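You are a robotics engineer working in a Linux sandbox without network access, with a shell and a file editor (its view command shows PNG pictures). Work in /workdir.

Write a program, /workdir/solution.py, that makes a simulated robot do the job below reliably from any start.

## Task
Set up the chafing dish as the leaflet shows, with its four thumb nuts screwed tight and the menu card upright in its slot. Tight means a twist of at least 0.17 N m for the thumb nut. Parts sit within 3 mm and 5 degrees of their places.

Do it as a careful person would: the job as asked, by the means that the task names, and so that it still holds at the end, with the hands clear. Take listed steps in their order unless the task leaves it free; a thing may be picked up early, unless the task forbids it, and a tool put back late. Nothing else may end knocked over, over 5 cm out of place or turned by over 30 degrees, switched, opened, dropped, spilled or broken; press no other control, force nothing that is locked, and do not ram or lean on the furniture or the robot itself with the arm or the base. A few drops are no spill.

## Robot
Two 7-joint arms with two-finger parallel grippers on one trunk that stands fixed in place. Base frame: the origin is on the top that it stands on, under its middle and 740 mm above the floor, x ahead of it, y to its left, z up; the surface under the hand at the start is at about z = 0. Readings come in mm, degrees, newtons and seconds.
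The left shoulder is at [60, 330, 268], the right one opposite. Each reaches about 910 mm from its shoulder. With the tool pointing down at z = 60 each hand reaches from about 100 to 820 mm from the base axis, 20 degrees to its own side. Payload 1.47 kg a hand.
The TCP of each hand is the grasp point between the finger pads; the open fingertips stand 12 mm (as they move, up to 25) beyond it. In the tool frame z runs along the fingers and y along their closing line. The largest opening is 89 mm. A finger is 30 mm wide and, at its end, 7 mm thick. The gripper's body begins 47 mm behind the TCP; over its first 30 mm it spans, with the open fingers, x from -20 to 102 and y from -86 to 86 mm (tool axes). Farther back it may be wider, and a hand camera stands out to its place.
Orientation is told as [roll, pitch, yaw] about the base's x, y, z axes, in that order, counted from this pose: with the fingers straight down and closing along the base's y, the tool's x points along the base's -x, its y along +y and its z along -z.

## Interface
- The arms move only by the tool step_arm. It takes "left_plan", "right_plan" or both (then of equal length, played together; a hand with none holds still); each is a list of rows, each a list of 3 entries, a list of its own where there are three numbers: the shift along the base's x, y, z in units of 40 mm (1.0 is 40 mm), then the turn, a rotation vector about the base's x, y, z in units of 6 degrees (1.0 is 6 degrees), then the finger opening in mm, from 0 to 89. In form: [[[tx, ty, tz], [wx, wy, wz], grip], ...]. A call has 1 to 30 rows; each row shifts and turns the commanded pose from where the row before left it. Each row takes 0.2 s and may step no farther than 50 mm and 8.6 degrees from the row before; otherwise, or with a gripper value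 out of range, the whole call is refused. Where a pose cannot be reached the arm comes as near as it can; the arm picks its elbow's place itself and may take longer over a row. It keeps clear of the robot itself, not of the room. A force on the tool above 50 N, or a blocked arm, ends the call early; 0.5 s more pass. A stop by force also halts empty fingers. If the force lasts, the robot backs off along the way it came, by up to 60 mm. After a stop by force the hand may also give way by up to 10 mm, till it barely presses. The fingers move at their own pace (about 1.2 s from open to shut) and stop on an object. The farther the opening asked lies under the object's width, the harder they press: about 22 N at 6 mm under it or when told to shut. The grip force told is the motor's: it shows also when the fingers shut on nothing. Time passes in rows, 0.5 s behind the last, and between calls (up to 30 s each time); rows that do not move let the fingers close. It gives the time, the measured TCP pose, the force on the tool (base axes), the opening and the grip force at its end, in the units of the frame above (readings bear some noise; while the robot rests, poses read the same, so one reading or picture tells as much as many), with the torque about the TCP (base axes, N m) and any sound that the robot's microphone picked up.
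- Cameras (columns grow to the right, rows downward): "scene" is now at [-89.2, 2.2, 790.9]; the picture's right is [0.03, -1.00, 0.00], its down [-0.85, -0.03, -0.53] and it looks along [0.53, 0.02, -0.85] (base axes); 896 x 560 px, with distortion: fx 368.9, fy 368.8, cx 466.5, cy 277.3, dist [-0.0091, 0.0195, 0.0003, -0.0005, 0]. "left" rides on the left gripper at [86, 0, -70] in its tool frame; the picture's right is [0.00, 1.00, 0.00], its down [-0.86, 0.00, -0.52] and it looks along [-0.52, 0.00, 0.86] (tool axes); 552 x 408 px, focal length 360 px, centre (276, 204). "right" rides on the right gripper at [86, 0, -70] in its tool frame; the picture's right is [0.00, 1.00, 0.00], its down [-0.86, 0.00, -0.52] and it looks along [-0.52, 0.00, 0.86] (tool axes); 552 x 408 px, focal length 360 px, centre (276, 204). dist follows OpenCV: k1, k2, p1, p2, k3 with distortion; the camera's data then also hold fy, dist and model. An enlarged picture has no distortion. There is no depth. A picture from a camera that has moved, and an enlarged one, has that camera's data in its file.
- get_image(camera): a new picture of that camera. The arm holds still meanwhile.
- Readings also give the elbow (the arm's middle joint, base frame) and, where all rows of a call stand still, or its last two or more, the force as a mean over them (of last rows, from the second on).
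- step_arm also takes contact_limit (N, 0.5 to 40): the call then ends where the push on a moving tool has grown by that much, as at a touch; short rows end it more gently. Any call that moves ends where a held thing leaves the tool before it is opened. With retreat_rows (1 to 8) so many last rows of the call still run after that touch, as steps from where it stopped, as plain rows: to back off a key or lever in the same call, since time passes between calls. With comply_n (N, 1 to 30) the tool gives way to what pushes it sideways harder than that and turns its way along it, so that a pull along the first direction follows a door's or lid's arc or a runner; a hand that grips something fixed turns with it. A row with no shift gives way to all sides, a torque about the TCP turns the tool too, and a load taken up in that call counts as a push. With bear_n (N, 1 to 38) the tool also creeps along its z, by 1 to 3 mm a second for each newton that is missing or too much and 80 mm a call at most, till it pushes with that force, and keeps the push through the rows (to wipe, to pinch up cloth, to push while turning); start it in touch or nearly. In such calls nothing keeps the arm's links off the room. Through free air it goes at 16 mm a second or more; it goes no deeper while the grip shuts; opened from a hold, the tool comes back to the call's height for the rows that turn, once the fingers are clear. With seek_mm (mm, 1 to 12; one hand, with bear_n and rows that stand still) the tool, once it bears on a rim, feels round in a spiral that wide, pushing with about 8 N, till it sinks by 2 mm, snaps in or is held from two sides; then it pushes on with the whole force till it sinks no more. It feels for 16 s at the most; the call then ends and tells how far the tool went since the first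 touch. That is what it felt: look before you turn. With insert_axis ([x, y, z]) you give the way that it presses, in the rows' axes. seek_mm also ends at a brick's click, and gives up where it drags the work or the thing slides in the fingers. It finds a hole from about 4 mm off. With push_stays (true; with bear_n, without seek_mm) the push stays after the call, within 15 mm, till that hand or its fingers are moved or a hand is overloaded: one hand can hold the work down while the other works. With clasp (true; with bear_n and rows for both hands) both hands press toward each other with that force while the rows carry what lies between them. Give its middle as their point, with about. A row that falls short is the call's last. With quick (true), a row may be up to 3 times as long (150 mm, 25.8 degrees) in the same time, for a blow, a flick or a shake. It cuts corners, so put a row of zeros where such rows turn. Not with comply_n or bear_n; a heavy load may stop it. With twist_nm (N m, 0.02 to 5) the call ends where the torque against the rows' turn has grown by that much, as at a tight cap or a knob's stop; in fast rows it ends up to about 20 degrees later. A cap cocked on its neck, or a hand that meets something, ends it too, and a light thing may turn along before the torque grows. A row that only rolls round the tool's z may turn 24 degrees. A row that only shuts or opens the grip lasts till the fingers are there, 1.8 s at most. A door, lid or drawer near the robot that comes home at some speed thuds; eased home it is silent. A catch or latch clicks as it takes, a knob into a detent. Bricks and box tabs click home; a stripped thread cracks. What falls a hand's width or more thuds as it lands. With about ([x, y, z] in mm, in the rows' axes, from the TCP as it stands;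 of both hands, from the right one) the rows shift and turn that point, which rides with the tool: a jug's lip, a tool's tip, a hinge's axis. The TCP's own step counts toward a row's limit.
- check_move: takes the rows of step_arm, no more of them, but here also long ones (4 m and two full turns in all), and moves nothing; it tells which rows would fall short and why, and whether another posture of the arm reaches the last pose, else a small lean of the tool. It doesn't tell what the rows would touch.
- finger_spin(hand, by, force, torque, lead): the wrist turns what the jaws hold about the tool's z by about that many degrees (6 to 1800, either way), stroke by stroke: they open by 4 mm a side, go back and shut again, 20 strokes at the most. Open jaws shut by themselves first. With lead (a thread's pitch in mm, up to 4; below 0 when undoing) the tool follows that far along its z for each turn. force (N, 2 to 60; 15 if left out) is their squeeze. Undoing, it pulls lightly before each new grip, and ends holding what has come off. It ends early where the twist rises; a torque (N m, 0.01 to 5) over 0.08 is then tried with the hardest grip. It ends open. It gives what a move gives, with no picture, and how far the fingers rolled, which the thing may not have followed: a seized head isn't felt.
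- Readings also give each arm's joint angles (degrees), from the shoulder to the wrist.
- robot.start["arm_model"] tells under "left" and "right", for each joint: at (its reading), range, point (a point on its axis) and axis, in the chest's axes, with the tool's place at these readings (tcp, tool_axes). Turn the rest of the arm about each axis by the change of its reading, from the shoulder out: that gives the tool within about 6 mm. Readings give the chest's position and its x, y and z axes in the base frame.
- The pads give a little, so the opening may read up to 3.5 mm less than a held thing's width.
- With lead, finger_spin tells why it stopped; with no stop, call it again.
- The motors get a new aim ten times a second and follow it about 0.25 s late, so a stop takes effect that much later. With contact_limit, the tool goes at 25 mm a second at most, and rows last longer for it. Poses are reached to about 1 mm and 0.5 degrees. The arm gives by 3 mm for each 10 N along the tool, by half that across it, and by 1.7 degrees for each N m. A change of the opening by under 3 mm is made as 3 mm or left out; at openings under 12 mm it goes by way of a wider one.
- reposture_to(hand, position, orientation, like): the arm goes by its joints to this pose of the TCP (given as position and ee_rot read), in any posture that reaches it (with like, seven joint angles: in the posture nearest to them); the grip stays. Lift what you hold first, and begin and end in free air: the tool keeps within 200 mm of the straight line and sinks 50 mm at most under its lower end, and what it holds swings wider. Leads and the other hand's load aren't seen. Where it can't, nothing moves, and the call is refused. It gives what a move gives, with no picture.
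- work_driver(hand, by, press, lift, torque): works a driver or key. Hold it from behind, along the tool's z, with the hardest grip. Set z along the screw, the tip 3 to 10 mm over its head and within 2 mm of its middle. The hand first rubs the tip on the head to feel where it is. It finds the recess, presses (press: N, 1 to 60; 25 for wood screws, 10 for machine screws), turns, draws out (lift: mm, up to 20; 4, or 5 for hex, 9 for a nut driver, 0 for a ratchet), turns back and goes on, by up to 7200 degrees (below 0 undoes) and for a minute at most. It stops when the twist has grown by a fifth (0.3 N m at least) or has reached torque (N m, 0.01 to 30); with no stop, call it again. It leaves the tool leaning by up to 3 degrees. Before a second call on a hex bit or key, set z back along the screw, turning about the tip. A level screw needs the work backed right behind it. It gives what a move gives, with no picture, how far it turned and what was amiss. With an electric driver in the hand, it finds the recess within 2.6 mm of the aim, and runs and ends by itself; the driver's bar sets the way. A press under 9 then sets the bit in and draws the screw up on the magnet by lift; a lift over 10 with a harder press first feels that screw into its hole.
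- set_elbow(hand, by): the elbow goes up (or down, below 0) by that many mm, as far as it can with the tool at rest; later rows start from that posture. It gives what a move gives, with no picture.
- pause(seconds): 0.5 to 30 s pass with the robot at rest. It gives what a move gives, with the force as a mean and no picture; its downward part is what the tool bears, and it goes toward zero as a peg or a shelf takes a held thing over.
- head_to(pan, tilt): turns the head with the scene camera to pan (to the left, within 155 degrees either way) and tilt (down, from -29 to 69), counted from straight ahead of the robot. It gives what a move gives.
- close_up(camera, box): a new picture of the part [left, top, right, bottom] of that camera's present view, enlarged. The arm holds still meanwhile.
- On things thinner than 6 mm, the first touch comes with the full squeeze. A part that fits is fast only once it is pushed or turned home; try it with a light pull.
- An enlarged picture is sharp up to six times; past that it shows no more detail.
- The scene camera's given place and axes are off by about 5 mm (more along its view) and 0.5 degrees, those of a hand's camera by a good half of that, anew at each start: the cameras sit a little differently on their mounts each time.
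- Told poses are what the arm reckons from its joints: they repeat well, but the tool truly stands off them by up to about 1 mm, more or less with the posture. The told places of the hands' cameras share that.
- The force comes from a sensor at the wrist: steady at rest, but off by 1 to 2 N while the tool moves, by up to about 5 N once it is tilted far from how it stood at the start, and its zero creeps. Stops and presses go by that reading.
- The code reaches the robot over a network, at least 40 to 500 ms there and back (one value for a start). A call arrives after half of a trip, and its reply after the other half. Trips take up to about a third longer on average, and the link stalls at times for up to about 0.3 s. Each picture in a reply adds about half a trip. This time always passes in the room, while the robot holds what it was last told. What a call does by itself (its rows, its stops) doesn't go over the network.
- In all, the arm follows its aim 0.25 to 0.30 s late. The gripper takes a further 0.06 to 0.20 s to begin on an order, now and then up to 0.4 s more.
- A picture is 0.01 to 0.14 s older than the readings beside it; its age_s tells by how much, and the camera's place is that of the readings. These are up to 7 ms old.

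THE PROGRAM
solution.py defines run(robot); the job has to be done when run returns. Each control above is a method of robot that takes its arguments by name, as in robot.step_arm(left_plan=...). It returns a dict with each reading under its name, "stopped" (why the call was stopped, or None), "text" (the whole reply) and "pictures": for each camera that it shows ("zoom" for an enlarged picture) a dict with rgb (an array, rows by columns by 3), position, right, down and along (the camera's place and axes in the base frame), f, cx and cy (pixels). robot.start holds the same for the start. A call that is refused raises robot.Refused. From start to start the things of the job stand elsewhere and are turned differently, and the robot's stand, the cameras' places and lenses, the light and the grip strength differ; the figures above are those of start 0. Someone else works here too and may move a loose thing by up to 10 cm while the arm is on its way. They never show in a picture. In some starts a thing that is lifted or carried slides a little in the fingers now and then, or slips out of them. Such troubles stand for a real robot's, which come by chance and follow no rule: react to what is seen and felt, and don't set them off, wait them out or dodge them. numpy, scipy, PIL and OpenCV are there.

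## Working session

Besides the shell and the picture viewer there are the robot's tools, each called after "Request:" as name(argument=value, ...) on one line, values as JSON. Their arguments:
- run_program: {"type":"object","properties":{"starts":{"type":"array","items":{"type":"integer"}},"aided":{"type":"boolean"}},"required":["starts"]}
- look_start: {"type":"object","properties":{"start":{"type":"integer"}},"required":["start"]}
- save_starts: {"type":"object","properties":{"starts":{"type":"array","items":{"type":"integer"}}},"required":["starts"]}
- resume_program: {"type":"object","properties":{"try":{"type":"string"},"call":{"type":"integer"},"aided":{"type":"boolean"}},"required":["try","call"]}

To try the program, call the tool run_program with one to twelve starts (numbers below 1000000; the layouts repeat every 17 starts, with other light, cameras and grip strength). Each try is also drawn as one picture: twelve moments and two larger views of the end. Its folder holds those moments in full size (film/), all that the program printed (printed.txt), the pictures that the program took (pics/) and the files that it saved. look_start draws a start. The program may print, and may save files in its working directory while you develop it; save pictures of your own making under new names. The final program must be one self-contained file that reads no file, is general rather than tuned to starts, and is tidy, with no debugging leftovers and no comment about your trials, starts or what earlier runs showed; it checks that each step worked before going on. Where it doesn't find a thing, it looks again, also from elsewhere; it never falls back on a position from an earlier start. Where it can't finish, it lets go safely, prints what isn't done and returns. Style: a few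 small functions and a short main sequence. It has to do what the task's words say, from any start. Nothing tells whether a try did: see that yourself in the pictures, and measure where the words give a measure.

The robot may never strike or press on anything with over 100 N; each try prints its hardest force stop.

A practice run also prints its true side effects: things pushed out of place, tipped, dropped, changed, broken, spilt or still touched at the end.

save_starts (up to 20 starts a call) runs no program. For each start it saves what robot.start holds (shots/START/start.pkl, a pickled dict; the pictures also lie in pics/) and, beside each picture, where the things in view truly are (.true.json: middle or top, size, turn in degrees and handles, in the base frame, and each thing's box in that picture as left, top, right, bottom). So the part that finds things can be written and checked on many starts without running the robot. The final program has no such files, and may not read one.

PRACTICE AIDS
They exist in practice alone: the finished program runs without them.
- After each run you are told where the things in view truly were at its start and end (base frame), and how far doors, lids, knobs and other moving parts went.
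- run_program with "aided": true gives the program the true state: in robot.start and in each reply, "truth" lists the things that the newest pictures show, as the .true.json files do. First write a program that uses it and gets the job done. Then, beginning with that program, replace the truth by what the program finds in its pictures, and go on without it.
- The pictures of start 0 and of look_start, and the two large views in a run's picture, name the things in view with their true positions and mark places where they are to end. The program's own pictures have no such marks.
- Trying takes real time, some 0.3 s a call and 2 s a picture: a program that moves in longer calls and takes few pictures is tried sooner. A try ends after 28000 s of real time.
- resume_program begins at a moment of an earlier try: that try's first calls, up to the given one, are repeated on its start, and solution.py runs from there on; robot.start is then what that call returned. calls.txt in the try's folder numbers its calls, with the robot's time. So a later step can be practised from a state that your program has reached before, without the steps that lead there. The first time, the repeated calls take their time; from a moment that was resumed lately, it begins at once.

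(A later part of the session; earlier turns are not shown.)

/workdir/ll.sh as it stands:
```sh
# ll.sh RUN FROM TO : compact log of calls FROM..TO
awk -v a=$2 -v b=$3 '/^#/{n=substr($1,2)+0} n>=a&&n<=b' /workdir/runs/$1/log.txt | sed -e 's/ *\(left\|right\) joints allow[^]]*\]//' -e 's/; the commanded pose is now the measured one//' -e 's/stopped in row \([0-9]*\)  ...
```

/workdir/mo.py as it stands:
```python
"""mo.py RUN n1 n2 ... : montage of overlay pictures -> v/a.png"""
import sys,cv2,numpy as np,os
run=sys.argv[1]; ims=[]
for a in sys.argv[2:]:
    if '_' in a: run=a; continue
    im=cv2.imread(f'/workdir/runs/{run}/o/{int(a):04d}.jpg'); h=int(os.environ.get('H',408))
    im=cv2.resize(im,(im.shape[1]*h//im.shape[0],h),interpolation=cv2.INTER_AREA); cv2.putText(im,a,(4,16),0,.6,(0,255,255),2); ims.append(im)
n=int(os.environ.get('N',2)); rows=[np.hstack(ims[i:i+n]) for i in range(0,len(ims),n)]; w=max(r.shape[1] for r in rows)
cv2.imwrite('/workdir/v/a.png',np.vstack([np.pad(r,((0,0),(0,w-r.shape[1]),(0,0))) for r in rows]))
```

```bash
cd /workdir && W=165 sh ll.sh 046_start239 335 395
```

```text
#335 pic left
 fit burner tray 8 OK q0.57 n234 (516.9 108.9 0.0|0.0 0.0 88.4) d [-0.28 -0.28 0. ] [-0. 0. -0.15] err[-0.1 -0.4 0. ] yaw-0.6 tilt0
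#336 pic left
 fit thumb nut 1 OK q0.83 n62 (579.8 244.9 124.0|-0.0 -0.0 -1.4) d [-0.74 0.28 -0. ] [-0.01 -0.01 -0. ] err[-0.2 -0.1 -1.3] yaw-0.4 tilt0
== DONE thumb nut call 336 t 689.0
#337 rep left [26 -16 -45 105 -11 85 0]  -> t692.1 [441.0 523.9 370.3] [0.4 1.4 -162.8] F [-0.2 0.0 0.3] gap 49.7 0.0
#338 l=1x[0 0 0 0 0 0] g70  -> t693.6 [441.1 523.6 370.2] [0.2 1.3 -162.9] F [-0.1 -0.1 0.2] gap 69.7 0.0
#339 pic scene
== PLAN thumb nut left 6 (0.0 0.0 27.4|0.0 0.0 -165.0) [ 1. 42. 0. 74. 0. 65. 16.] 2.1
#340 rep left [1 42 0 74 0 65 16]  -> t698.3 [711.8 321.6 128.3] [-0.1 0.2 -164.9] F [0.0 0.1 0.1] gap 69.7 0.0
#341 l=1x[0 0 0 0 0 0] g70  -> t700.1 [712.5 320.5 126.8] [-0.1 0.1 -164.9] F [-0.2 0.3 0.2] gap 69.7 0.0
#342 pic left
 fit thumb nut 1 OK q0.92 n63 (711.8 319.2 -0.0|-0.0 0.0 0.2) d [-0.65 -1.54 -0. ] [0. 0. 0.] err[-49.2 9.2 -1.3] yaw0.2 tilt0
#343 l=4x[ -0.7 -1.3 -74.4 -0.1 0.1 0.1] g38  -> t702.2 [711.8 319.4 53.7] [-0.1 0.2 -164.9] F [0.0 0.2 0.5] gap 38.7 0.0
#344 pic left
 fit thumb nut 1 OK q0.90 n58 (711.4 319.2 0.0|-0.0 -0.0 0.2) d [-0.46 0.08 0. ] [0. 0. 0.] err[-49.6 9.2 -1.2] yaw0.2 tilt0
#345 l=2x[ -0.4 -0.2 -26.3 -0.1 0.2 0.1] g38 contact_limit=6  -> t704.5 [711.7 319.3 26.5] [0.3 -0.5 -164.4] F [-0.1 0.1 0.2] gap 38.7 0.0
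#346 l=1x[0 0 0 0 0 0] g0  -> t706.1 [711.7 319.3 26.6] [0.3 -0.4 -164.4] F [0.0 0.2 0.5] gap 24.7 25.9
#347 pic left
 fit thumb nut 1 OK q0.89 n58 (710.9 319.2 -0.0|0.0 0.0 0.2) d [-0.46 0.02 -0. ] [ 0.04 0.01 -0. ] err[-50.1 9.2 -1.3] yaw0.2 tilt0
#348 l=3x[ 0. 0. 35. 0. 0. 0.] g0 contact_limit=30  -> t708.7 [711.4 319.4 62.2] [0.3 -0.4 -164.4] F [0.0 0.0 -0.5] gap 24.7 26.1
#349 rep left [1 43 0 77 1 60 16]  -> t710.1 [709.2 318.3 92.3] [0.3 -0.5 -164.4] F [-0.2 0.1 -0.4] gap 24.7 26.0
#350 rep left [14 39 0 76 1 65 29]  -> t712.1 [683.9 172.4 142.4] [0.4 -0.6 -165.0] F [-0.1 0.1 -0.2] gap 24.7 26.5
#351 l=4x[-30.2 -78.5 27.9 0. 0. 0. ] g38  -> t714.6 [654.1 93.1 170.8] [0.5 -0.6 -165.0] F [-0.1 0.3 0.2] gap 38.7 0.1 heard: thud
#352 l=1x[0 0 0 0 0 0] g0  -> t716.2 [654.0 92.3 170.7] [0.5 -0.6 -165.0] F [-0.2 0.1 0.2] gap 0.0 20.9
== INJECT thumb nut (653.2 92.1 144.1|-0.2 0.2 -0.4)
#353 l=6x[0 0 0 0 0 0] g0  -> t718.2 [654.0 92.3 170.7] [0.5 -0.6 -165.0] F [-0.2 0.2 0.2] gap 0.0 21.0
== PRINT Trying again: injected drop
#354 rep left [26 -16 -45 105 -11 85 0]  -> t720.3 [441.2 524.3 369.7] [0.5 1.7 -162.9] F [-0.4 0.3 0.1] gap 0.0 21.0
#355 l=1x[0 0 0 0 0 0] g70  -> t722.3 [441.6 523.8 370.2] [0.3 1.6 -162.9] F [-0.2 0.1 0.2] gap 70.5 0.0
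#356 pic scene
 detect thumb nut [ 30 1050 -600 680] []
== PLACES thumb nut lost [653. 92. 9.] [[580 95 10] [522 86 80]] truth []
#357 pic scene
#358 rep left [24 -18 -43 105 -10 88 -1]  -> t725.2 [424.1 521.3 379.1] [2.1 1.1 -162.9] F [0.0 0.2 0.1] gap 70.5 0.1
#359 rep left [17 7 -22 97 10 80 -62]  -> t727.4 [560.4 329.0 297.7] [6.8 4.4 125.0] F [-0.1 0.6 0.2] gap 70.5 0.0
#360 rep left [10 33 0 88 30 73 -123]  -> t729.6 [598.6 127.3 139.6] [-0.1 31.0 60.0] F [-0.1 0.2 0.5] gap 70.5 0.1
#361 pic left
#362 rep left [10 11 -1 88 31 95 -123]  -> t731.7 [508.1 122.2 342.1] [-5.5 33.3 46.7] F [0.1 0.1 0.1] gap 70.5 0.0
#363 rep left [18 8 0 110 -9 58 -26]  -> t734.6 [568.6 194.7 217.6] [-9.1 -0.1 131.2] F [-0.4 0.1 0.3] gap 70.5 0.0
#364 rep left [26 5 0 132 -49 20 71]  -> t737.5 [546.6 104.1 162.7] [-1.2 32.9 -179.0] F [-0.2 -0.2 0.0] gap 70.5 0.0
#365 rep left [26 8 0 132 -49 17 71]  -> t738.6 [543.2 94.6 139.7] [-0.2 31.1 179.8] F [-0.4 -0.2 -0.4] gap 70.5 0.0
#366 pic left
#367 rep left [26 5 0 132 -50 21 71]  -> t740.1 [547.5 105.0 162.1] [-1.4 32.7 -179.1] F [-0.2 -0.3 -0.1] gap 70.5 0.1
#368 rep left [26 -16 -45 105 -11 85 0]  -> t742.5 [441.4 524.4 370.1] [0.2 1.8 -162.6] F [-0.2 -0.1 0.2] gap 70.5 0.1
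#369 l=1x[0 0 0 0 0 0] g70  -> t743.5 [441.4 523.2 370.3] [0.1 1.7 -162.7] F [0.0 0.1 0.2] gap 70.5 0.1
== MAKE thumb nut [580. 95. 10.] 2 q0.68 [565.4 91.2 19.8] lean6 truth ((580.0 245.0 134.0) 67.0 0)
== PLAN thumb nut left 30 (-2.8 2.8 31.4|0.0 24.0 135.0) [ 32. 14. 0. 120. -43. 39. 97.] 0.5
#370 rep left [32 14 0 120 -43 39 97]  -> t751.0 [558.2 91.5 142.1] [2.1 29.5 -147.7] F [-0.4 -0.2 0.0] gap 70.5 0.0
#371 l=1x[0 0 0 0 0 0] g70  -> t752.1 [558.3 91.9 142.3] [2.1 29.5 -147.7] F [-0.5 -0.2 -0.1] gap 70.5 0.1
#372 pic left
 fit thumb nut 1 OK q0.68 n63 (565.6 89.6 12.1|-5.4 -2.4 76.4) d [-0.61 -1.78 0. ] [0. 0. 0.] err[ -15.3 -155.6 -113.2] yaw0.4 tilt0
#373 l=4x[ 0.2 -4.2 -72.7 -0.2 -0.2 -0.1] g38 contact_limit=10  -> t756.3 [558.6 88.1 69.7] [2.6 29.6 -147.5] F [-0.2 -0.1 0.2] gap 38.5 0.0
#374 pic left
 fit thumb nut 1 OK q0.53 n63 (564.3 89.7 12.1|-5.4 -2.4 76.4) d [-1.29 0.1 0. ] [0. 0. 0.] err[ -16.5 -155.5 -113.2] yaw0.4 tilt0
#375 l=2x[ -0.9 -1.1 -26.8 0.1 0.1 -0. ] g38 contact_limit=6  -> t758.6 [557.4 87.0 43.2] [2.6 29.6 -147.5] F [-0.6 -0.2 0.2] gap 38.5 0.0
#376 l=1x[0 0 0 0 0 0] g0  -> t760.2 [557.3 86.9 43.3] [2.6 29.6 -147.5] F [-0.5 -0.2 0.6] gap 23.1 26.0
#377 pic left
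 fit thumb nut 1 OK q0.54 n62 (563.8 89.7 12.2|-5.1 -2.7 76.4) d [-0.48 -0.08 0.1 ] [ 0.3 0.25 -0. ] err[ -17.1 -155.5 -113.1] yaw0.4 tilt0
#378 l=3x[ 0. 0. 35. 0. 0. 0.] g0 contact_limit=30  -> t762.9 [557.2 86.8 78.3] [2.6 29.6 -147.5] F [-0.4 -0.3 -0.6] gap 23.1 25.8
#379 rep left [34 10 -3 120 -50 44 106]  -> t764.5 [570.1 124.6 183.9] [4.6 36.8 -139.9] F [0.0 -0.2 -0.4] gap 23.1 25.6
#380 rep left [43 24 0 90 -26 60 83]  -> t766.1 [569.6 -31.2 224.4] [0.7 23.9 -151.4] F [-0.4 -0.3 -0.4] gap 23.1 25.9
#381 pic left
 fit burner tray 9 OK q0.51 n298 (518.0 109.3 0.0|0.0 0.0 88.8) d [1.11 0.4 0. ] [-0. 0. 0.41] err[1. 0. 0.] yaw-0.2 tilt0
#382 pic left
 load thumb nut OK q0.51 n62 (573.0 -29.4 192.7|0.1 0.2 73.2) d [ 0. 0. -0.] [-0. 0. 0.] err[ -6.9 -280.4 62.5] yaw0.2 tilt3 vs0
#383 l=3x[ 2. 0.4 -41.7 0.2 -0.2 0.6] g0 contact_limit=8  -> t769.9 [571.7 -30.1 182.8] [0.7 24.2 -150.8] F [-0.2 0.2 -0.4] gap 23.1 26.2
#384 pic left
 fit burner tray 9 OK q0.51 n220 (517.9 109.0 0.0|0.0 0.0 88.8) d [-0.08 -0.3 0. ] [-0. 0. -0.04] err[ 0.9 -0.3 0. ] yaw-0.2 tilt0
#385 pic left
 load thumb nut OK q0.54 n62 (575.0 -28.4 151.9|0.7 0.8 73.8) d [-0.2 -0.1 0.8] [-0.5 1. -0. ] err[ -4.8 -279.3 21.7] yaw-0.2 tilt3 vs1
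#386 l=1x[ -0.5 -1.2 -14. 0.5 -0.9 -0. ] g0 contact_limit=8  -> t772.7 [571.9 -30.7 177.7] [0.6 25.2 -150.5] F [-0.3 0.2 0.7] gap 23.1 26.1 STOP1 touch; the commande
#387 l=6x[0 0 0 0 0 0] g0  -> t774.7 [571.0 -31.4 177.6] [0.3 24.9 -150.7] F [0.1 0.3 0.4] gap 23.1 25.4
== PRINT Trying again: the left hand was stopped: STOP1 touch; the commanded pose now lies on the row's line as far along as the tool got
#388 l=6x[ 0. 0. 46.1 0. 0. 0. ] g0  -> t776.7 [570.9 -31.2 223.9] [0.4 24.8 -150.7] F [-0.3 0.0 -0.6] gap 23.1 26.0
#389 rep left [43 24 0 90 -28 60 85]  -> t778.0 [570.8 -30.9 223.6] [0.6 25.3 -151.1] F [-0.6 0.1 -0.7] gap 23.1 26.0
#390 pic left
 fit burner tray 9 OK q0.49 n296 (518.0 109.8 0.0|0.0 0.0 88.8) d [0.1 0.88 0. ] [-0. -0. 0.04] err[1. 0.6 0. ] yaw-0.2 tilt0
#391 pic left
 load thumb nut OK q0.48 n60 (573.8 -28.4 192.7|4.6 1.9 73.8) d [-0.8 0.4 -0. ] [-0.6 5. 0.2] err[ -5.4 -279.4 62.5] yaw-0.2 tilt3 vs5
#392 l=3x[ -1.3 -0.2 -42.1 0.5 -4.9 0.1] g0 contact_limit=8  -> t781.7 [569.6 -30.6 181.3] [2.9 29.8 -149.9] F [-0.3 0.0 -0.5] gap 23.1 25.4
#393 pic left
 fit burner tray 9 FAIL q0.39 n211 (517.6 109.0 0.0|0.0 0.0 88.8) d [-0.39 -0.84 -0. ] [ 0. -0. -0.04] err[ 0.6 -0.2 0. ] yaw-0.2 tilt0
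 fit burner tray 9 FAIL q0.39 n211 (517.6 108.9 0.0|-0.0 0.0 88.8) d [-0.41 -0.97 -0. ] [-0. -0. -0.05] err[ 0.6 -0.4 0. ] yaw-0.2 tilt0
#394 pic scene
#395 l=6x[0 0 0 0 0 0] g0  -> t784.9 [569.6 -30.8 181.3] [2.9 29.8 -149.9] F [-0.4 0.0 -0.5] gap 23.1 26.1
== PRINT Trying again: the burner tray is not where it should be
```

```bash
cd /workdir && cat src/d_reach.py src/e_robot.py
```

```text
# ---------------------------------------------------------------- the arms' shape and reach

SIDES = {"left": -1, "right": 1}
CAMERA = from_axes([0, 1, 0], [-0.8563, 0, -0.5165], [-0.5165, 0, 0.8563], [86, 0, -70])
LINKS = np.array([[0, 0, 0], [0, 0, 293], [52.5, 0, 0], [-77.5, 0, 342.5], [0, 0, 0], [-76, 0, 97], [0, 0, 150]])
LIMITS = np.array([[-150, -100, -150, 38, -150, 8, -166], [150, 110, 150, 170, 150, 170, 166]])
TOOL = 7
ARM_BALLS = np.array(                               # link, place in the link's frame, radius
    [[1, 0, y, z, radius] for y, radius in ((0, 60), (38, 64), (72, 68)) for z in (0, 35, 70, 100)]
    + [[1, 0, 0, z, 55] for z in range(140, 300, 40)]
    + [[3, 0, y, 0, 62] for y in (-40, 40)]
    + [[3, -77.5, 0, z, 58] for z in range(20, 340, 50)]
    + [[5, 0, y, 0, 55] for y in (-35, 35)]
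    + [[5, -76, 0, z, 55] for z in (0, 45, 90)])
FURNITURE = [block(3000, 3000, -50, 0), block(70, 60, 0, 900, x=-10), block(90, 50, 230, 310, x=15)]
FURNITURE += [block(120, 120, 0, 155, 60, 330 * side) for side in (-1, 1)]


def link_frames(side, joints):
    """The frame of each joint, then that of the tool."""
    T, frames = shifted(EYE, 60, -330 * side, 268), []
    for i, angle in enumerate(np.radians(joints)):
        c, s, turn = np.cos(angle), np.sin(angle), np.eye(4)
        turn[:3, :3] = [[c, 0, s], [0, 1, 0], [-s, 0, c]] if i % 2 else [[c, -s * side, 0], [s * side, c, 0], [0, 0, 1]]
        frames.append(T @ turn)
        T = shifted(frames[-1], *frames[-1][:3, :3] @ LINKS[i])
    return np.array(frames + [T @ np.diag([-1.0, -1, 1, 1])])


def solve_joints(side, T, swivel, guess=None):
    """The joint angles for tool pose T with the third joint at `swivel`; None if out of reach."""
    wrist = apply(T, [0, 0, -247]) - [60, -330 * side, 268]
    if norm(wrist) > 725:
        return None
    roll = side * (180 - (heading(-T[:3, 0]) - heading(wrist)) % 360)
    joints = np.array([side * heading(wrist) - 0.8 * swivel, 10, swivel, 100, 0, 70, roll] if guess is None else guess)
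    free = [0, 1, 3, 4, 5, 6]
    for _ in range(30):
        frames = link_frames(side, joints)
        miss = np.r_[T[:3, 3] - frames[TOOL, :3, 3], 200 * np.radians(turn_between(frames[TOOL], T))]
        if abs(miss).max() < 0.05:
            if guess is None:
                joints[6] = (joints[6] + 180) % 360 - 180
            return joints if ((joints > LIMITS[0]) & (joints < LIMITS[1])).all() else None
        axes = np.array([frames[i, :3, 1] if i % 2 else side * frames[i, :3, 2] for i in free])
        J = np.vstack([np.cross(axes, frames[TOOL, :3, 3] - frames[free, :3, 3]).T, 200 * axes.T])
        step = np.degrees(np.linalg.solve(J.T @ J + 4 * np.eye(6), J.T @ miss))
        joints[free] += step * min(1, 25 / abs(step).max())
    return None


def raised(joints, angle):
    """The posture with the whole arm swung up about the shoulder."""
    return joints + angle * np.array([0, -1, 0, 0, 0, 1, 0])


def postures_along(path, strides):
    """Postures along a path, its first left out, no farther apart than these turns of the joints."""
    return [joints for a, b in zip(path, path[1:]) if abs(a - b).max() > 0.3
            for joints in np.linspace(a, b, int((abs(a - b) / strides).max()) + 2)[1:]]


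def backed(T, height):
    """Tool pose T drawn back by `height`, as straight up as the fingers can go along what they straddle."""
    up = np.array([0, 0, 1.0]) - T[2, 1] * T[:3, 1]
    return shifted(T, *up * height / norm(up))


def finger_solids(T, gap):
    tip, half = fingertip(gap), gap / 2
    return [block(width, thick, foot, top, y=s * (half + aside), frame=T) for s in (-1, 1)
            for width, thick, aside, foot, top in ((31, 8, 4, tip - 12, tip + 1), (33, 15, 7.5, -40, tip - 9),
                                                   (40, 50, 27, -60, tip - 36))]


def hand_balls(gap):
    tip, half = fingertip(gap), gap / 2
    finger = ([[x, half + 3.5, tip - z, 3.5] for x in (-11.5, -6, 0, 6, 11.5) for z in (3.5, 9)]
              + [[x, half + 6.5, tip - z, 6.5] for x in (-8.5, 0, 8.5) for z in (16, 24, 32)]
              + [[x, y, -55, 9] for x, y in ((-12, 22), (20, 22), (28, 6))]
              + [[-46, 9, z, 12] for z in (-87, -105)]
              + [[x, half + 18, tip - 44, 11] for x in (-6, 6)]
              + [[0, 37 + 0.74 * half, -43, 17], [0, 28, -72, 25], [0, 15, -105, 37], [0, 12, -145, 42]])
    balls = np.vstack([finger, np.multiply(finger, [1, -1, 1, 1]), [[84, 0, -78, 25], [50, 0, -100, 22]]])
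    return np.c_[np.full(len(balls), TOOL), balls]


def points_in(solids):
    return np.vstack([apply(frame, list(product(*[np.linspace(-h, h, int(h // 14) + 2) for h in half])))
                      for frame, half in solids])


def load_balls(kind, carried):
    """Points all over a part that rides with the tool, and where they would be if it sagged."""
    points = points_in(Part(kind, carried).solids)
    sagged = points + np.outer(abs(points[:, 1]), [0, 0, kind.droop / kind.size])
    return np.array([[TOOL, *point, 0] for point in np.unique(np.r_[points, sagged], axis=0)])


def placed_balls(side, joints, balls):
    frames = link_frames(side, joints)
    frames[:TOOL, :, 1] *= side
    frames = frames[balls[:, 0].astype(int)]
    return np.einsum("nij,nj->ni", frames[:, :3, :3], balls[:, 1:4]) + frames[:, :3, 3], balls[:, 4]


class Room:
    """Boxes to keep clear of."""

    def __init__(self, solids):
        self.frames, self.half = np.array([s[0] for s in solids]), np.array([s[1] for s in solids])

    def clearance(self, centres, radii=0):
        local = (centres[None] - self.frames[:, None, :3, 3]) @ self.frames[:, :3, :3]
        outside = np.maximum(abs(local) - self.half[:, None], 0)
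        return (np.sqrt(np.einsum("ijk,ijk->ij", outside, outside).min(0)) - radii).min()


def gap_between(these, those):
    return min(Room(those).clearance(points_in(these)), Room(these).clearance(points_in(those)))


# ---------------------------------------------------------------- the robot

SWIVELS = (0, -20, 20, -30, -40, 40, -50, -60, 60)
STRIDE = np.array([60, 90, 70, 90, 50, 70, 110])     # the most that each joint turns in one move
PARKED = np.array([26, -16, -45, 105, -11, 85, 0.0])


@dataclass
class Access:
    """A way to a tool pose: the posture in which the arm arrives over it."""
    cost: float
    joints: np.ndarray


class Arm:
    def __init__(self, cell, name):
        self.cell, self.name, self.side = cell, name, SIDES[name]
        self.mount, self.opening, self.width = EYE, 89, 0
        self.load, self.carried = None, EYE             # the part in the hand, and its pose in the tool's frame

    def read(self, what):
        return np.array(self.cell.state[f"{self.name}_{what}"], float)

    @property
    def tool(self):
        return pose(*self.read("position"), *self.read("ee_rot")[::-1]) @ DOWN

    @property
    def joints(self):
        return self.read("joint angles")

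    @property
    def grips(self):
        return self.read("finger_gap") > self.width - 2.5

    @property
    def solids(self):
        balls = placed_balls(self.side, self.joints, np.vstack([ARM_BALLS, hand_balls(self.opening)[-8:]]))
        return [(shifted(EYE, *centre), np.full(3, 0.8 * radius)) for centre, radius in zip(*balls)]

    @property
    def fingers(self):
        return finger_solids(self.tool, self.read("finger_gap"))

    def room(self, but=()):
        others = [solid for arm in self.cell.arms if arm is not self for solid in arm.solids]
        return Room(FURNITURE + others + self.cell.solids(but=(self.load, *but)))

    def order(self, control, **arguments):
        reply = self.cell.call(control, **{name: value for name, value in arguments.items() if value is not None})
        if self.load:
            self.load.pose = self.tool @ self.carried
            if not self.grips:
                raise Trouble(f"the {self.load.kind.name} has slipped")
        return reply

    def slide(self, T, gap=None, pace=20, pivot=None, **options):
        """Takes the tool to pose T, the TCP or `pivot` going straight; tells why it was stopped, if it was."""
        self.opening = self.opening if gap is None else float(np.clip(gap, 0, 89))
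        shift, turn = T[:3, 3] - self.tool[:3, 3], turn_between(self.tool, T)
        count = int(np.clip(np.ceil(max(norm(shift) / pace, norm(turn) / 3)), 1, 30))
        if pivot is not None:
            shift, options["about"] = apply(T @ inv(self.tool), pivot) - pivot, (pivot - self.tool[:3, 3]).tolist()
        rows = [[(shift / 40 / count).tolist(), (turn / 6 / count).tolist(), self.opening]] * count
        return self.order("step_arm", **{f"{self.name}_plan": rows}, **options)["stopped"]

    def stay(self, count=1, gap=None, **options):
        """Rows that stand still, to work the fingers or to press."""
        self.opening = self.opening if gap is None else float(np.clip(gap, 0, 89))
        rows = [[[0, 0, 0], [0, 0, 0], self.opening]] * count
        return self.order("step_arm", **{f"{self.name}_plan": rows}, **options)

    def access(self, T, gap, rise, room, margin=0.3):
        """The best posture for coming down to tool pose T from `rise` above it; None if there is none."""
        hand, play, ways = hand_balls(gap), np.inf, []
        for height in np.unique(np.linspace(0, rise, 5)):
            play = min(play, room.clearance(apply(backed(T, height), hand[:, 1:4]), hand[:, 4]))
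            if play <= margin:
                return None
        for swivel in SWIVELS:
            low = solve_joints(self.side, T, swivel)
            high = None if low is None else solve_joints(self.side, backed(T, rise), swivel, low)
            if high is not None:
                free = min(room.clearance(*placed_balls(self.side, joints, ARM_BALLS)) for joints in (low, high))
                strain = max(0, 65 - min(low[3], high[3])) + max(0, abs(low[6]) - 120) / 3 + max(0, 30 - low[5])
                cramp = 6 * max(0, 2.5 - play) + max(0, 40 - free) / 2 + 8 * max(0, 12 - free)
                if free > -6:
                    ways.append(Access(abs(swivel) / 4 + strain / 2 + cramp, high))
                if free > 40:
                    break
        return min(ways, key=lambda way: way.cost, default=None)

    def route(self, goal):
        """Postures that lead from here to `goal`, with the hand and its load well clear of things; None if none do."""
        room, start = self.room(), self.joints
        hand = np.vstack([hand_balls(self.opening)] + ([load_balls(self.load.kind, self.carried)] if self.load else []))
        lifts = sorted(product((0, 3, 7, 12, 22, 40), repeat=2), key=sum)
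        for margin, rolls_late, (first, last) in product((25, 12, 3, -8), (False, True), lifts):
            balls = np.vstack([ARM_BALLS + [0, 0, 0, 0, min(margin, 0)], hand + [0, 0, 0, 0, max(margin, 1)]])
            unrolled = np.r_[goal[:6], start[6]] if rolls_late else goal
            path = [start, raised(start, first), raised(unrolled, last), raised(goal, last), goal]
            steps = list(enumerate(postures_along(path, [2.5] * 6 + [8])[:-1]))
            caught = room.clearance(*placed_balls(self.side, start, balls)) - 3 if margin < 0 else 0
            if all(room.clearance(*placed_balls(self.side, joints, balls)) > min(0, caught + 2 * i)
                   for i, joints in steps[::3] + steps):
                return postures_along(path, STRIDE)
        return None

    def reposture(self, joints, halvings=2):
        """Goes to the posture, in halves if the robot finds no way there in one go."""
        T = link_frames(self.side, joints)[TOOL]
        angles = Rotation.from_matrix((T @ DOWN)[:3, :3]).as_euler("xyz", degrees=True)
        try:
            stopped = self.order("reposture_to", hand=self.name, position=T[:3, 3].tolist(),
                                 orientation=angles.tolist(), like=joints.tolist())["stopped"]
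            if stopped:
                raise Trouble(f"the {self.name} arm was stopped: {stopped}")
        except Refusal:
            if not halvings:
                raise
            for half in ((self.joints + joints) / 2, joints):
                self.reposture(half, halvings - 1)

    def travel(self, goal):
        route = self.route(goal)
        if route is None:
            raise Trouble(f"the {self.name} arm has no free path")
        for joints in route:
            self.reposture(joints)

    @property
    def parked(self):
        return distance(self.tool, link_frames(self.side, PARKED)[TOOL]) < 10

    def park(self):
        if not self.parked:
            self.travel(PARKED)
            self.stay(gap=max(self.opening, 70))

    def look(self, points=None):
        """A picture from this hand, enlarged on the points if any are given."""
        box = zoom_box(self.tool @ CAMERA, 360, np.array([276, 204]), np.array([552, 408]), points)
        data = self.order("close_up", camera=self.name, box=box)["pictures"]["zoom"]
        return Picture(data, self.mount, self.fingers)

    def viewpoint(self, point, span, yaws=range(0, 360, 30), facing=(0, 0, 0)):
        """A posture that has the camera look down at the point from `span` away; None if there is none."""
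        room, ways = self.room(), []
        for slant, yaw in product((15, 30, 0, 45), yaws):
            eye = pose(*point, yaw, 31.1 - slant) @ DOWN @ CAMERA
            eye[:3, 3] = point - span * eye[:3, 2]
            way = self.access(eye @ inv(CAMERA), 89, 0, room)
            if way and room.clearance(*placed_balls(self.side, way.joints, hand_balls(89))) > 25:
                poor_view = abs(slant - 15) / 2 - 15 * pose(yaw=yaw)[:3, 0] @ facing
                ways.append((way.cost + poor_view + abs(way.joints - self.joints).max() / 20, way.joints))
        ways = sorted(ways, key=itemgetter(0))[:4]
        return next((joints for _, joints in ways if self.route(joints) is not None), None)


def zoom_box(eye, f, centre, size, points):
    """The part of a camera's view that holds the points."""
    if points is None:
        return [0, 0, *size.tolist()]
    local = apply(inv(eye), points)
    pixels = (local[:, :2] / np.maximum(local[:, 2:], 1) * f + centre).clip(0, size)
    half = size / 2 * np.clip(((np.ptp(pixels, axis=0) + 16) / size).max(), 0.25, 1)
    middle = ((pixels.min(0) + pixels.max(0)) / 2).clip(half, size - half)
    return [*(middle - half).tolist(), *(middle + half).tolist()]


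class Cell:
    """The robot, and what it knows of the things on the table."""

    def __init__(self, robot):
        self.robot, self.state, self.parts = robot, dict(robot.start), []
        self.arms = [Arm(self, name) for name in SIDES]
        self.mount, self.head = EYE, robot.start["pictures"]["scene"]
        self.before = None                              # the last picture of the table with nothing amiss
        self.spots = []                                 # the loose parts as they stood at first

    def call(self, control, **arguments):
        try:
            reply = getattr(self.robot, control)(**arguments)
        except self.robot.Refused as refusal:
            raise Refusal(f"{control} was refused: {refusal}") from None
        self.state.update(reply)
        return reply

    @property
    def tray(self):
        return self.of(TRAY)[0]

    def of(self, kind):
        return [part for part in self.parts if part.kind is kind]

    def group(self, part):
        """The parts that move as one with this part, the lowest first."""
        return [part.root] + [other for other in self.parts if other.base and other.root is part.root]

    def solids(self, but=()):
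        return [solid for part in self.parts if part not in but for solid in part.solids]

    def park(self, but=None):
        for arm in self.arms:
            if arm is not but:
                arm.park()

    def look(self, points):
        """A picture from the head, enlarged on the points."""
        head = self.head
        box = zoom_box(from_axes(head["right"], head["down"], head["along"], head["position"]), head["f"],
                       np.array([head["cx"], head["cy"]]), np.array(head["rgb"].shape[1::-1]), points)
        data = self.call("close_up", camera="scene", box=box)["pictures"]["zoom"]
        return Picture(data, self.mount, [solid for arm in self.arms for solid in arm.solids + arm.fingers])
```

```bash
cd /workdir && export OMP_NUM_THREADS=1 && N=3 H=340 python mo.py 046_start239 335 356 372 377 381 394; ls runs/046_start239* | head -20; W=165 sh ll.sh 046_start239 270 334 | grep -v "^#... rep" | cut -c1-170 | tail -70
```

```text
calls.txt
film
film.png
log.txt
o
pics
printed.txt
s
solution.py
#270 pic right
 fit pan frame 1 OK q0.83 n134 (690.1 -250.8 0.0|0.0 -0.0 90.2) d [-1.25 0.74 -0. ] [0. 0. 0.01] err[-0.9 0.2 0. ] yaw0.2 tilt0
#271 r=4x[ 1. 0.4 -78.4 -0.1 -0.2 -0.1] g56  -> t445.6 [691.0 -382.7 45.8] [-0.1 0.0 -179.7] F [0.5 0.2 0.1] gap 55.9 0.2
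#272 pic right
 fit pan frame 1 OK q0.83 n93 (689.1 -250.9 0.0|0.0 -0.0 90.1) d [-1.03 -0.02 -0. ] [ 0. 0. -0.04] err[-1.9 0.1 0. ] yaw0.1 tilt0
#273 r=2x[ -1.7 -0.4 -21.4 -0.1 0. -0.2] g56 contact_limit=6  -> t447.9 [688.6 -383.1 24.6] [0.1 0.4 -180.0] F [0.3 0.4 -0.3] gap 55.9 0.1
#274 r=1x[0 0 0 0 0 0] g0  -> t450.1 [688.4 -383.1 24.7] [0.1 0.5 -179.9] F [0.2 0.3 -0.3] gap 40.8 25.7
#275 pic right
 fit pan frame 1 OK q0.90 n60 (691.7 -251.1 -0.1|0.0 0.0 90.1) d [ 2.67 -0.23 -0.05] [-0.02 0. -0. ] err[ 0.7 -1.1 -0.1] yaw0.1 tilt0
#276 r=3x[ 0. 0. 35. 0. 0. 0.] g0 contact_limit=30  -> t452.8 [688.8 -383.5 60.1] [0.1 0.2 -179.9] F [0.2 0.1 -3.7] gap 40.8 25.6
#282 pic right
 fit burner tray 7 OK q0.66 n107 (517.0 110.2 0.0|0.0 0.0 88.7) d [-0.61 1.07 0. ] [ 0. -0. 0.26] err[-0. 1. 0.] yaw-0.3 tilt0
#283 pic right
#284 pic scene
 load pan frame OK q0.41 n58 q0.77 n275 (515.6 108.8 187.3|0.9 2.8 88.4) d [-2.4 -0.5 -5.1] [-2.3 0.5 -0. ] err[-1.3 0. 2.3] yaw0.4 tilt3 vs3
#285 r=3x[ 1.7 0.1 -42.7 2.7 -0.9 0.3] g0 contact_limit=8  -> t467.8 [511.9 -22.8 174.7] [-2.5 1.6 178.6] F [0.1 -0.1 -3.9] gap 41.1 25.8
#288 pic left
#290 pic left
#293 pic left
#295 l=1x[0 0 0 0 0 0] g70  -> t484.3 [441.3 523.4 369.5] [0.2 1.4 -162.7] F [0.3 -0.1 -0.2] gap 69.9 0.0
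#296 pic right
 fit burner tray 7 OK q0.62 n98 (517.1 109.8 0.0|0.0 0.0 88.7) d [ 0.14 -0.45 -0. ] [ 0. -0. 0.01] err[0.1 0.5 0. ] yaw-0.3 tilt0
#297 pic right
#298 pic scene
 load pan frame OK q0.26 n59 q0.81 n261 q0.78 n145 q0.57 n146 q0.73 n149 (518.4 110.8 149.3|-0.6 0.3 88.5) d [ 1.4 1. -1.8] [-0.5 0. -0.1] err[ 0.3 -0.1 0.3] yaw-0.5
#299 r=1x[ -0.5 -1.2 -11.9 0.3 0.6 0.2] g0 contact_limit=8  -> t492.3 [511.2 -24.3 162.8] [-2.8 0.9 178.7] F [0.1 0.1 -4.1] gap 41.1 25.6
#300 r=1x[0.1 0.2 0. 0. 0. 0. ] g0  -> t493.4 [511.2 -24.3 163.0] [-2.8 0.9 178.7] F [0.0 0.1 -4.1] gap 41.1 26.1
#301 r=11x[ 0. 0. -32. 0. 0. 0.] g0 contact_limit=6  -> t496.5 [511.8 -24.0 137.7] [-3.0 0.9 178.7] F [0.1 -0.1 -3.2] gap 41.1 25.9 STOP11 touch; the commanded pose 
#302 r=1x[0 0 0 0 0 0] g50  -> t497.7 [512.0 -23.9 137.9] [-3.0 0.9 178.7] F [0.3 0.0 -0.5] gap 49.7 0.1
#303 r=4x[-0. -1.3 25. 0. 0. 0. ] g50  -> t499.3 [511.9 -24.9 162.2] [-3.0 1.0 178.7] F [0.0 0.3 -0.7] gap 49.7 0.0
#304 r=4x[ 0. 0. 75. 0. 0. 0.] g50  -> t500.9 [511.2 -25.0 237.8] [-3.0 1.0 178.7] F [0.4 0.5 -0.4] gap 49.7 0.0
#306 pic right
 fit burner tray 7 OK q0.80 n354 (517.5 108.9 0.0|0.0 0.0 88.8) d [ 0.37 -0.92 0. ] [ 0. -0. 0.07] err[ 0.5 -0.4 0. ] yaw-0.2 tilt0
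#307 pic scene
 fit pan frame 1 OK q0.87 n573 (518.4 109.6 113.9|0.0 -0.0 88.8) d [ 1.25 -0.18 1.87] [0.02 0.03 0.13] err[ 0.4 -0.4 1.9] yaw-0.2 tilt0
== DONE pan frame call 307 t 502.7
#309 r=1x[0 0 0 0 0 0] g70  -> t508.6 [441.3 -523.7 370.7] [-0.2 1.3 162.9] F [0.0 0.5 -0.7] gap 69.7 0.1
== SAVED nut at call 309
#310 pic scene
== PLAN thumb nut left 4 (0.0 0.0 27.4|0.0 0.0 -90.0) [-8. 37. 0. 81. 0. 62. 83.] 2.1
#312 l=1x[0 0 0 0 0 0] g70  -> t514.4 [686.7 421.6 127.5] [0.0 -0.1 -88.9] F [0.0 0.0 0.0] gap 69.9 0.0
#313 pic left
 fit thumb nut 1 OK q0.88 n62 (686.6 418.9 -0.0|-0.0 -0.0 1.1) d [ 0.01 -2.58 -0. ] [0. 0. 0.] err[ 0.6 -0.1 -1.3] yaw0.1 tilt0
#314 l=4x[ -0.1 -2.7 -75.1 0.1 0. 0. ] g38  -> t516.5 [686.6 418.6 52.6] [0.0 -0.1 -88.9] F [0.1 -0.1 0.4] gap 38.0 0.1
#315 pic left
 fit thumb nut 1 OK q0.87 n60 (686.5 418.1 -0.0|-0.0 -0.0 1.1) d [-0.03 -0.78 0. ] [0. 0. 0.] err[ 0.5 -0.9 -1.3] yaw0.1 tilt0
#316 l=2x[ -0.1 -0.5 -25.2 0.1 0. 0. ] g38 contact_limit=6  -> t518.7 [686.4 418.6 27.1] [-0.1 -0.1 -88.9] F [0.0 0.0 0.1] gap 38.0 0.1
#317 l=1x[0 0 0 0 0 0] g0  -> t520.2 [686.4 418.6 27.3] [0.0 -0.1 -88.9] F [-0.1 0.1 0.6] gap 24.4 26.3
#318 pic left
 fit thumb nut 1 OK q0.87 n59 (686.3 417.9 -0.0|0.0 -0.0 1.1) d [-0.11 -0.26 -0. ] [ 0. -0. 0.] err[ 0.3 -1.1 -1.3] yaw0.1 tilt0
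#319 l=3x[ 0. 0. 35. 0. 0. 0.] g0 contact_limit=30  -> t522.8 [686.6 418.8 61.8] [0.0 -0.1 -88.9] F [0.2 0.0 -0.6] gap 24.4 26.1
#321 pic left
 fit burner tray 8 OK q0.76 n310 (517.1 109.3 0.0|0.0 0.0 88.6) d [-0.36 0.4 0. ] [-0. -0. -0.15] err[ 0.1 -0. 0. ] yaw-0.4 tilt0
#322 pic left
 load thumb nut OK q0.81 n59 (580.3 244.2 193.5|0.2 -0.2 -1.3) d [ 0. 0. -0.] [-0. -0. -0.] err[ 0.2 -1.8 -0.8] yaw-0.3 tilt0 vs0
#323 l=3x[ 0.3 0.7 -42.5 -0.2 0.2 -0.1] g0 contact_limit=8  -> t528.2 [580.6 246.0 177.7] [-0.4 -0.4 -91.3] F [0.1 0.0 -0.3] gap 24.4 26.0
#324 pic left
 fit burner tray 8 OK q0.73 n204 (517.1 109.1 0.0|0.0 0.0 88.6) d [ 0.01 -0.12 -0. ] [ 0. -0. -0.05] err[ 0.1 -0.1 0. ] yaw-0.4 tilt0
#325 pic left
 load thumb nut OK q0.84 n59 (580.3 245.1 150.4|-0.3 0.4 -1.3) d [ 0. -0. 0.] [ 0. 0. -0.] err[ 0.4 -1.8 -1.8] yaw-0.3 tilt0 vs1
#326 l=1x[ 0.1 -0.7 -12.4 0.3 -0.4 -0.2] g0 contact_limit=8  -> t530.4 [580.7 245.0 165.2] [0.2 0.1 -91.3] F [0.0 0.0 -0.4] gap 24.4 25.6
#327 l=5x[ 0. 0. -13.9 0. 0. 0. ] g0 contact_limit=6  -> t532.4 [581.0 244.5 157.1] [0.2 0.1 -91.3] F [-0.4 -0.2 0.4] gap 23.9 26.0 STOP5 touch; the commanded pose n
#328 finger_spin hand=left by=1080 force=15 torque=0.27 lead=1  -> t597.3 [579.7 245.2 153.5] [-0.2 -0.3 87.9] F [-0.2 0.2 0.1] gap 36.9 0.1 fingers rolled: 1080.0 s
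#329 l=29x[ 0.9 -0.6 0.4 -0.4 -0.1 86.4] g37  -> t604.0 [579.5 245.6 153.4] [-0.1 -0.3 174.2] F [-0.3 -0.2 0.3] gap 36.9 0.2
#330 l=29x[ 1.1 -1. 0.5 0.1 -0.3 86.4] g37  -> t610.7 [579.7 244.9 153.6] [-0.1 0.0 -99.2] F [-0.1 0.2 0.3] gap 36.9 0.1
#331 finger_spin hand=left by=1080 force=15 torque=0.27 lead=1  -> t684.2 [579.5 245.4 149.9] [0.1 -0.2 136.0] F [-0.2 0.2 0.2] gap 36.9 0.0 fingers rolled: 1046.0 s
#332 l=1x[0 0 0 0 0 0] g46  -> t685.8 [579.5 245.4 149.9] [0.1 -0.2 136.0] F [-0.1 0.3 0.2] gap 45.5 0.1
#333 l=4x[ 0. 0. 25. 0. 0. 0.] g46  -> t687.4 [579.7 245.4 174.9] [0.1 -0.2 136.0] F [-0.3 0.2 0.0] gap 45.5 0.1
#334 l=4x[ 0. 0. 75. 0. 0. 0.] g50  -> t689.0 [578.9 245.5 249.6] [0.1 -0.2 136.0] F [-0.2 0.0 0.2] gap 49.7 0.0[ WARN:0@0.031] global loadsave.cpp:275 findDecoder imread_('/workdir/runs/046_start239/o/0394.jpg'): can't open/read file: check file path/integrity
Traceback (most recent call last):
  File "/workdir/mo.py", line 7, in <module>
    im=cv2.resize(im,(im.shape[1]*h//im.shape[0],h),interpolation=cv2.INTER_AREA); cv2.putText(im,a,(4,16),0,.6,(0,255,255),2); ims.append(im)
                      ^^^^^^^^
AttributeError: 'NoneType' object has no attribute 'shape'
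```

View /workdir/v/a.png

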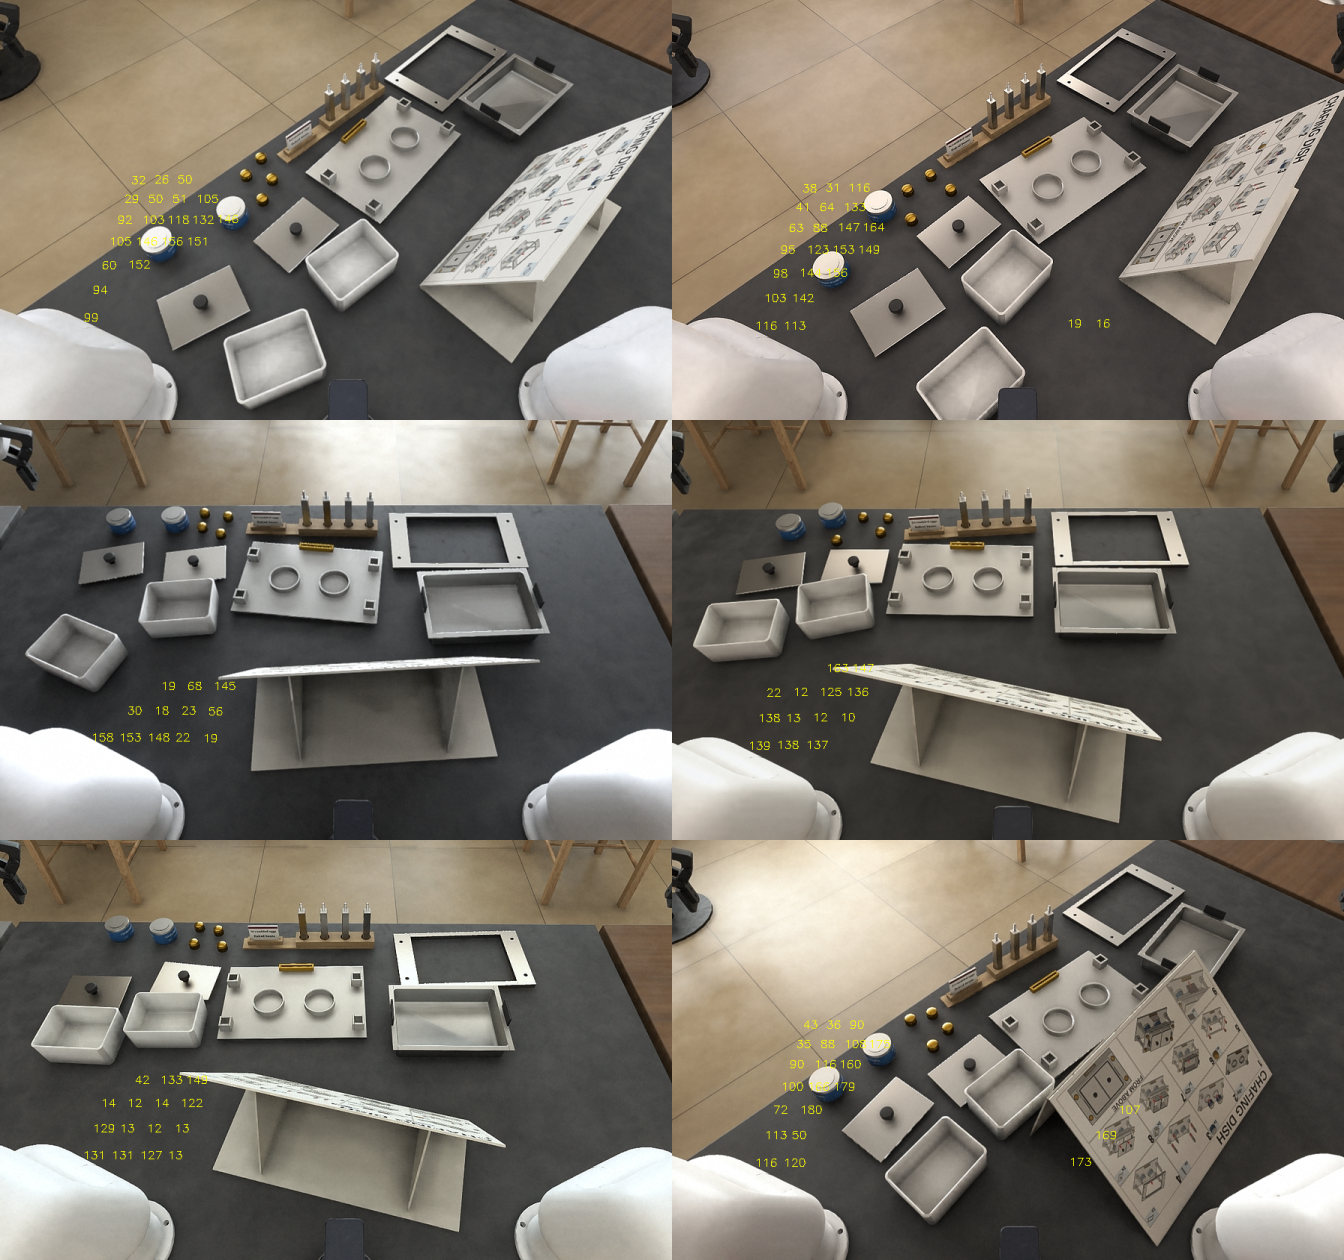

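```bash
cd /workdir && export OMP_NUM_THREADS=1 && ls runs/046_start239/o | sed -n '/033/,/040/p' | tr '\n' ' '; N=2 H=480 python mo.py 046_start239 335 372 377 381 384 393
```

```text
0335.jpg 0335_tray.pkl 0336.jpg 0336_nut.pkl 0342.jpg 0342_nut.pkl 0344.jpg 0344_nut.pkl 0347.jpg 0347_nut.pkl 0356.jpg 0356_detect.pkl 0356_diff.pkl 0357.jpg 0357_make.pkl 0361.jpg 0366.jpg 0372.jpg 0372_nut.pkl 0374.jpg 0374_nut.pkl 0377.jpg 0377_nut.pkl 0381.jpg 0381_tray.pkl 0382.jpg 0382_load.pkl 0384.jpg 0384_tray.pkl 0385.jpg 0385_load.pkl 0390.jpg 0390_tray.pkl 0391.jpg 0391_load.pkl 0393.jpg 0393_tray.pkl 0397.jpg 0397_detect.pkl 0398.jpg 0398_detect.pkl 0400.jpg 
```

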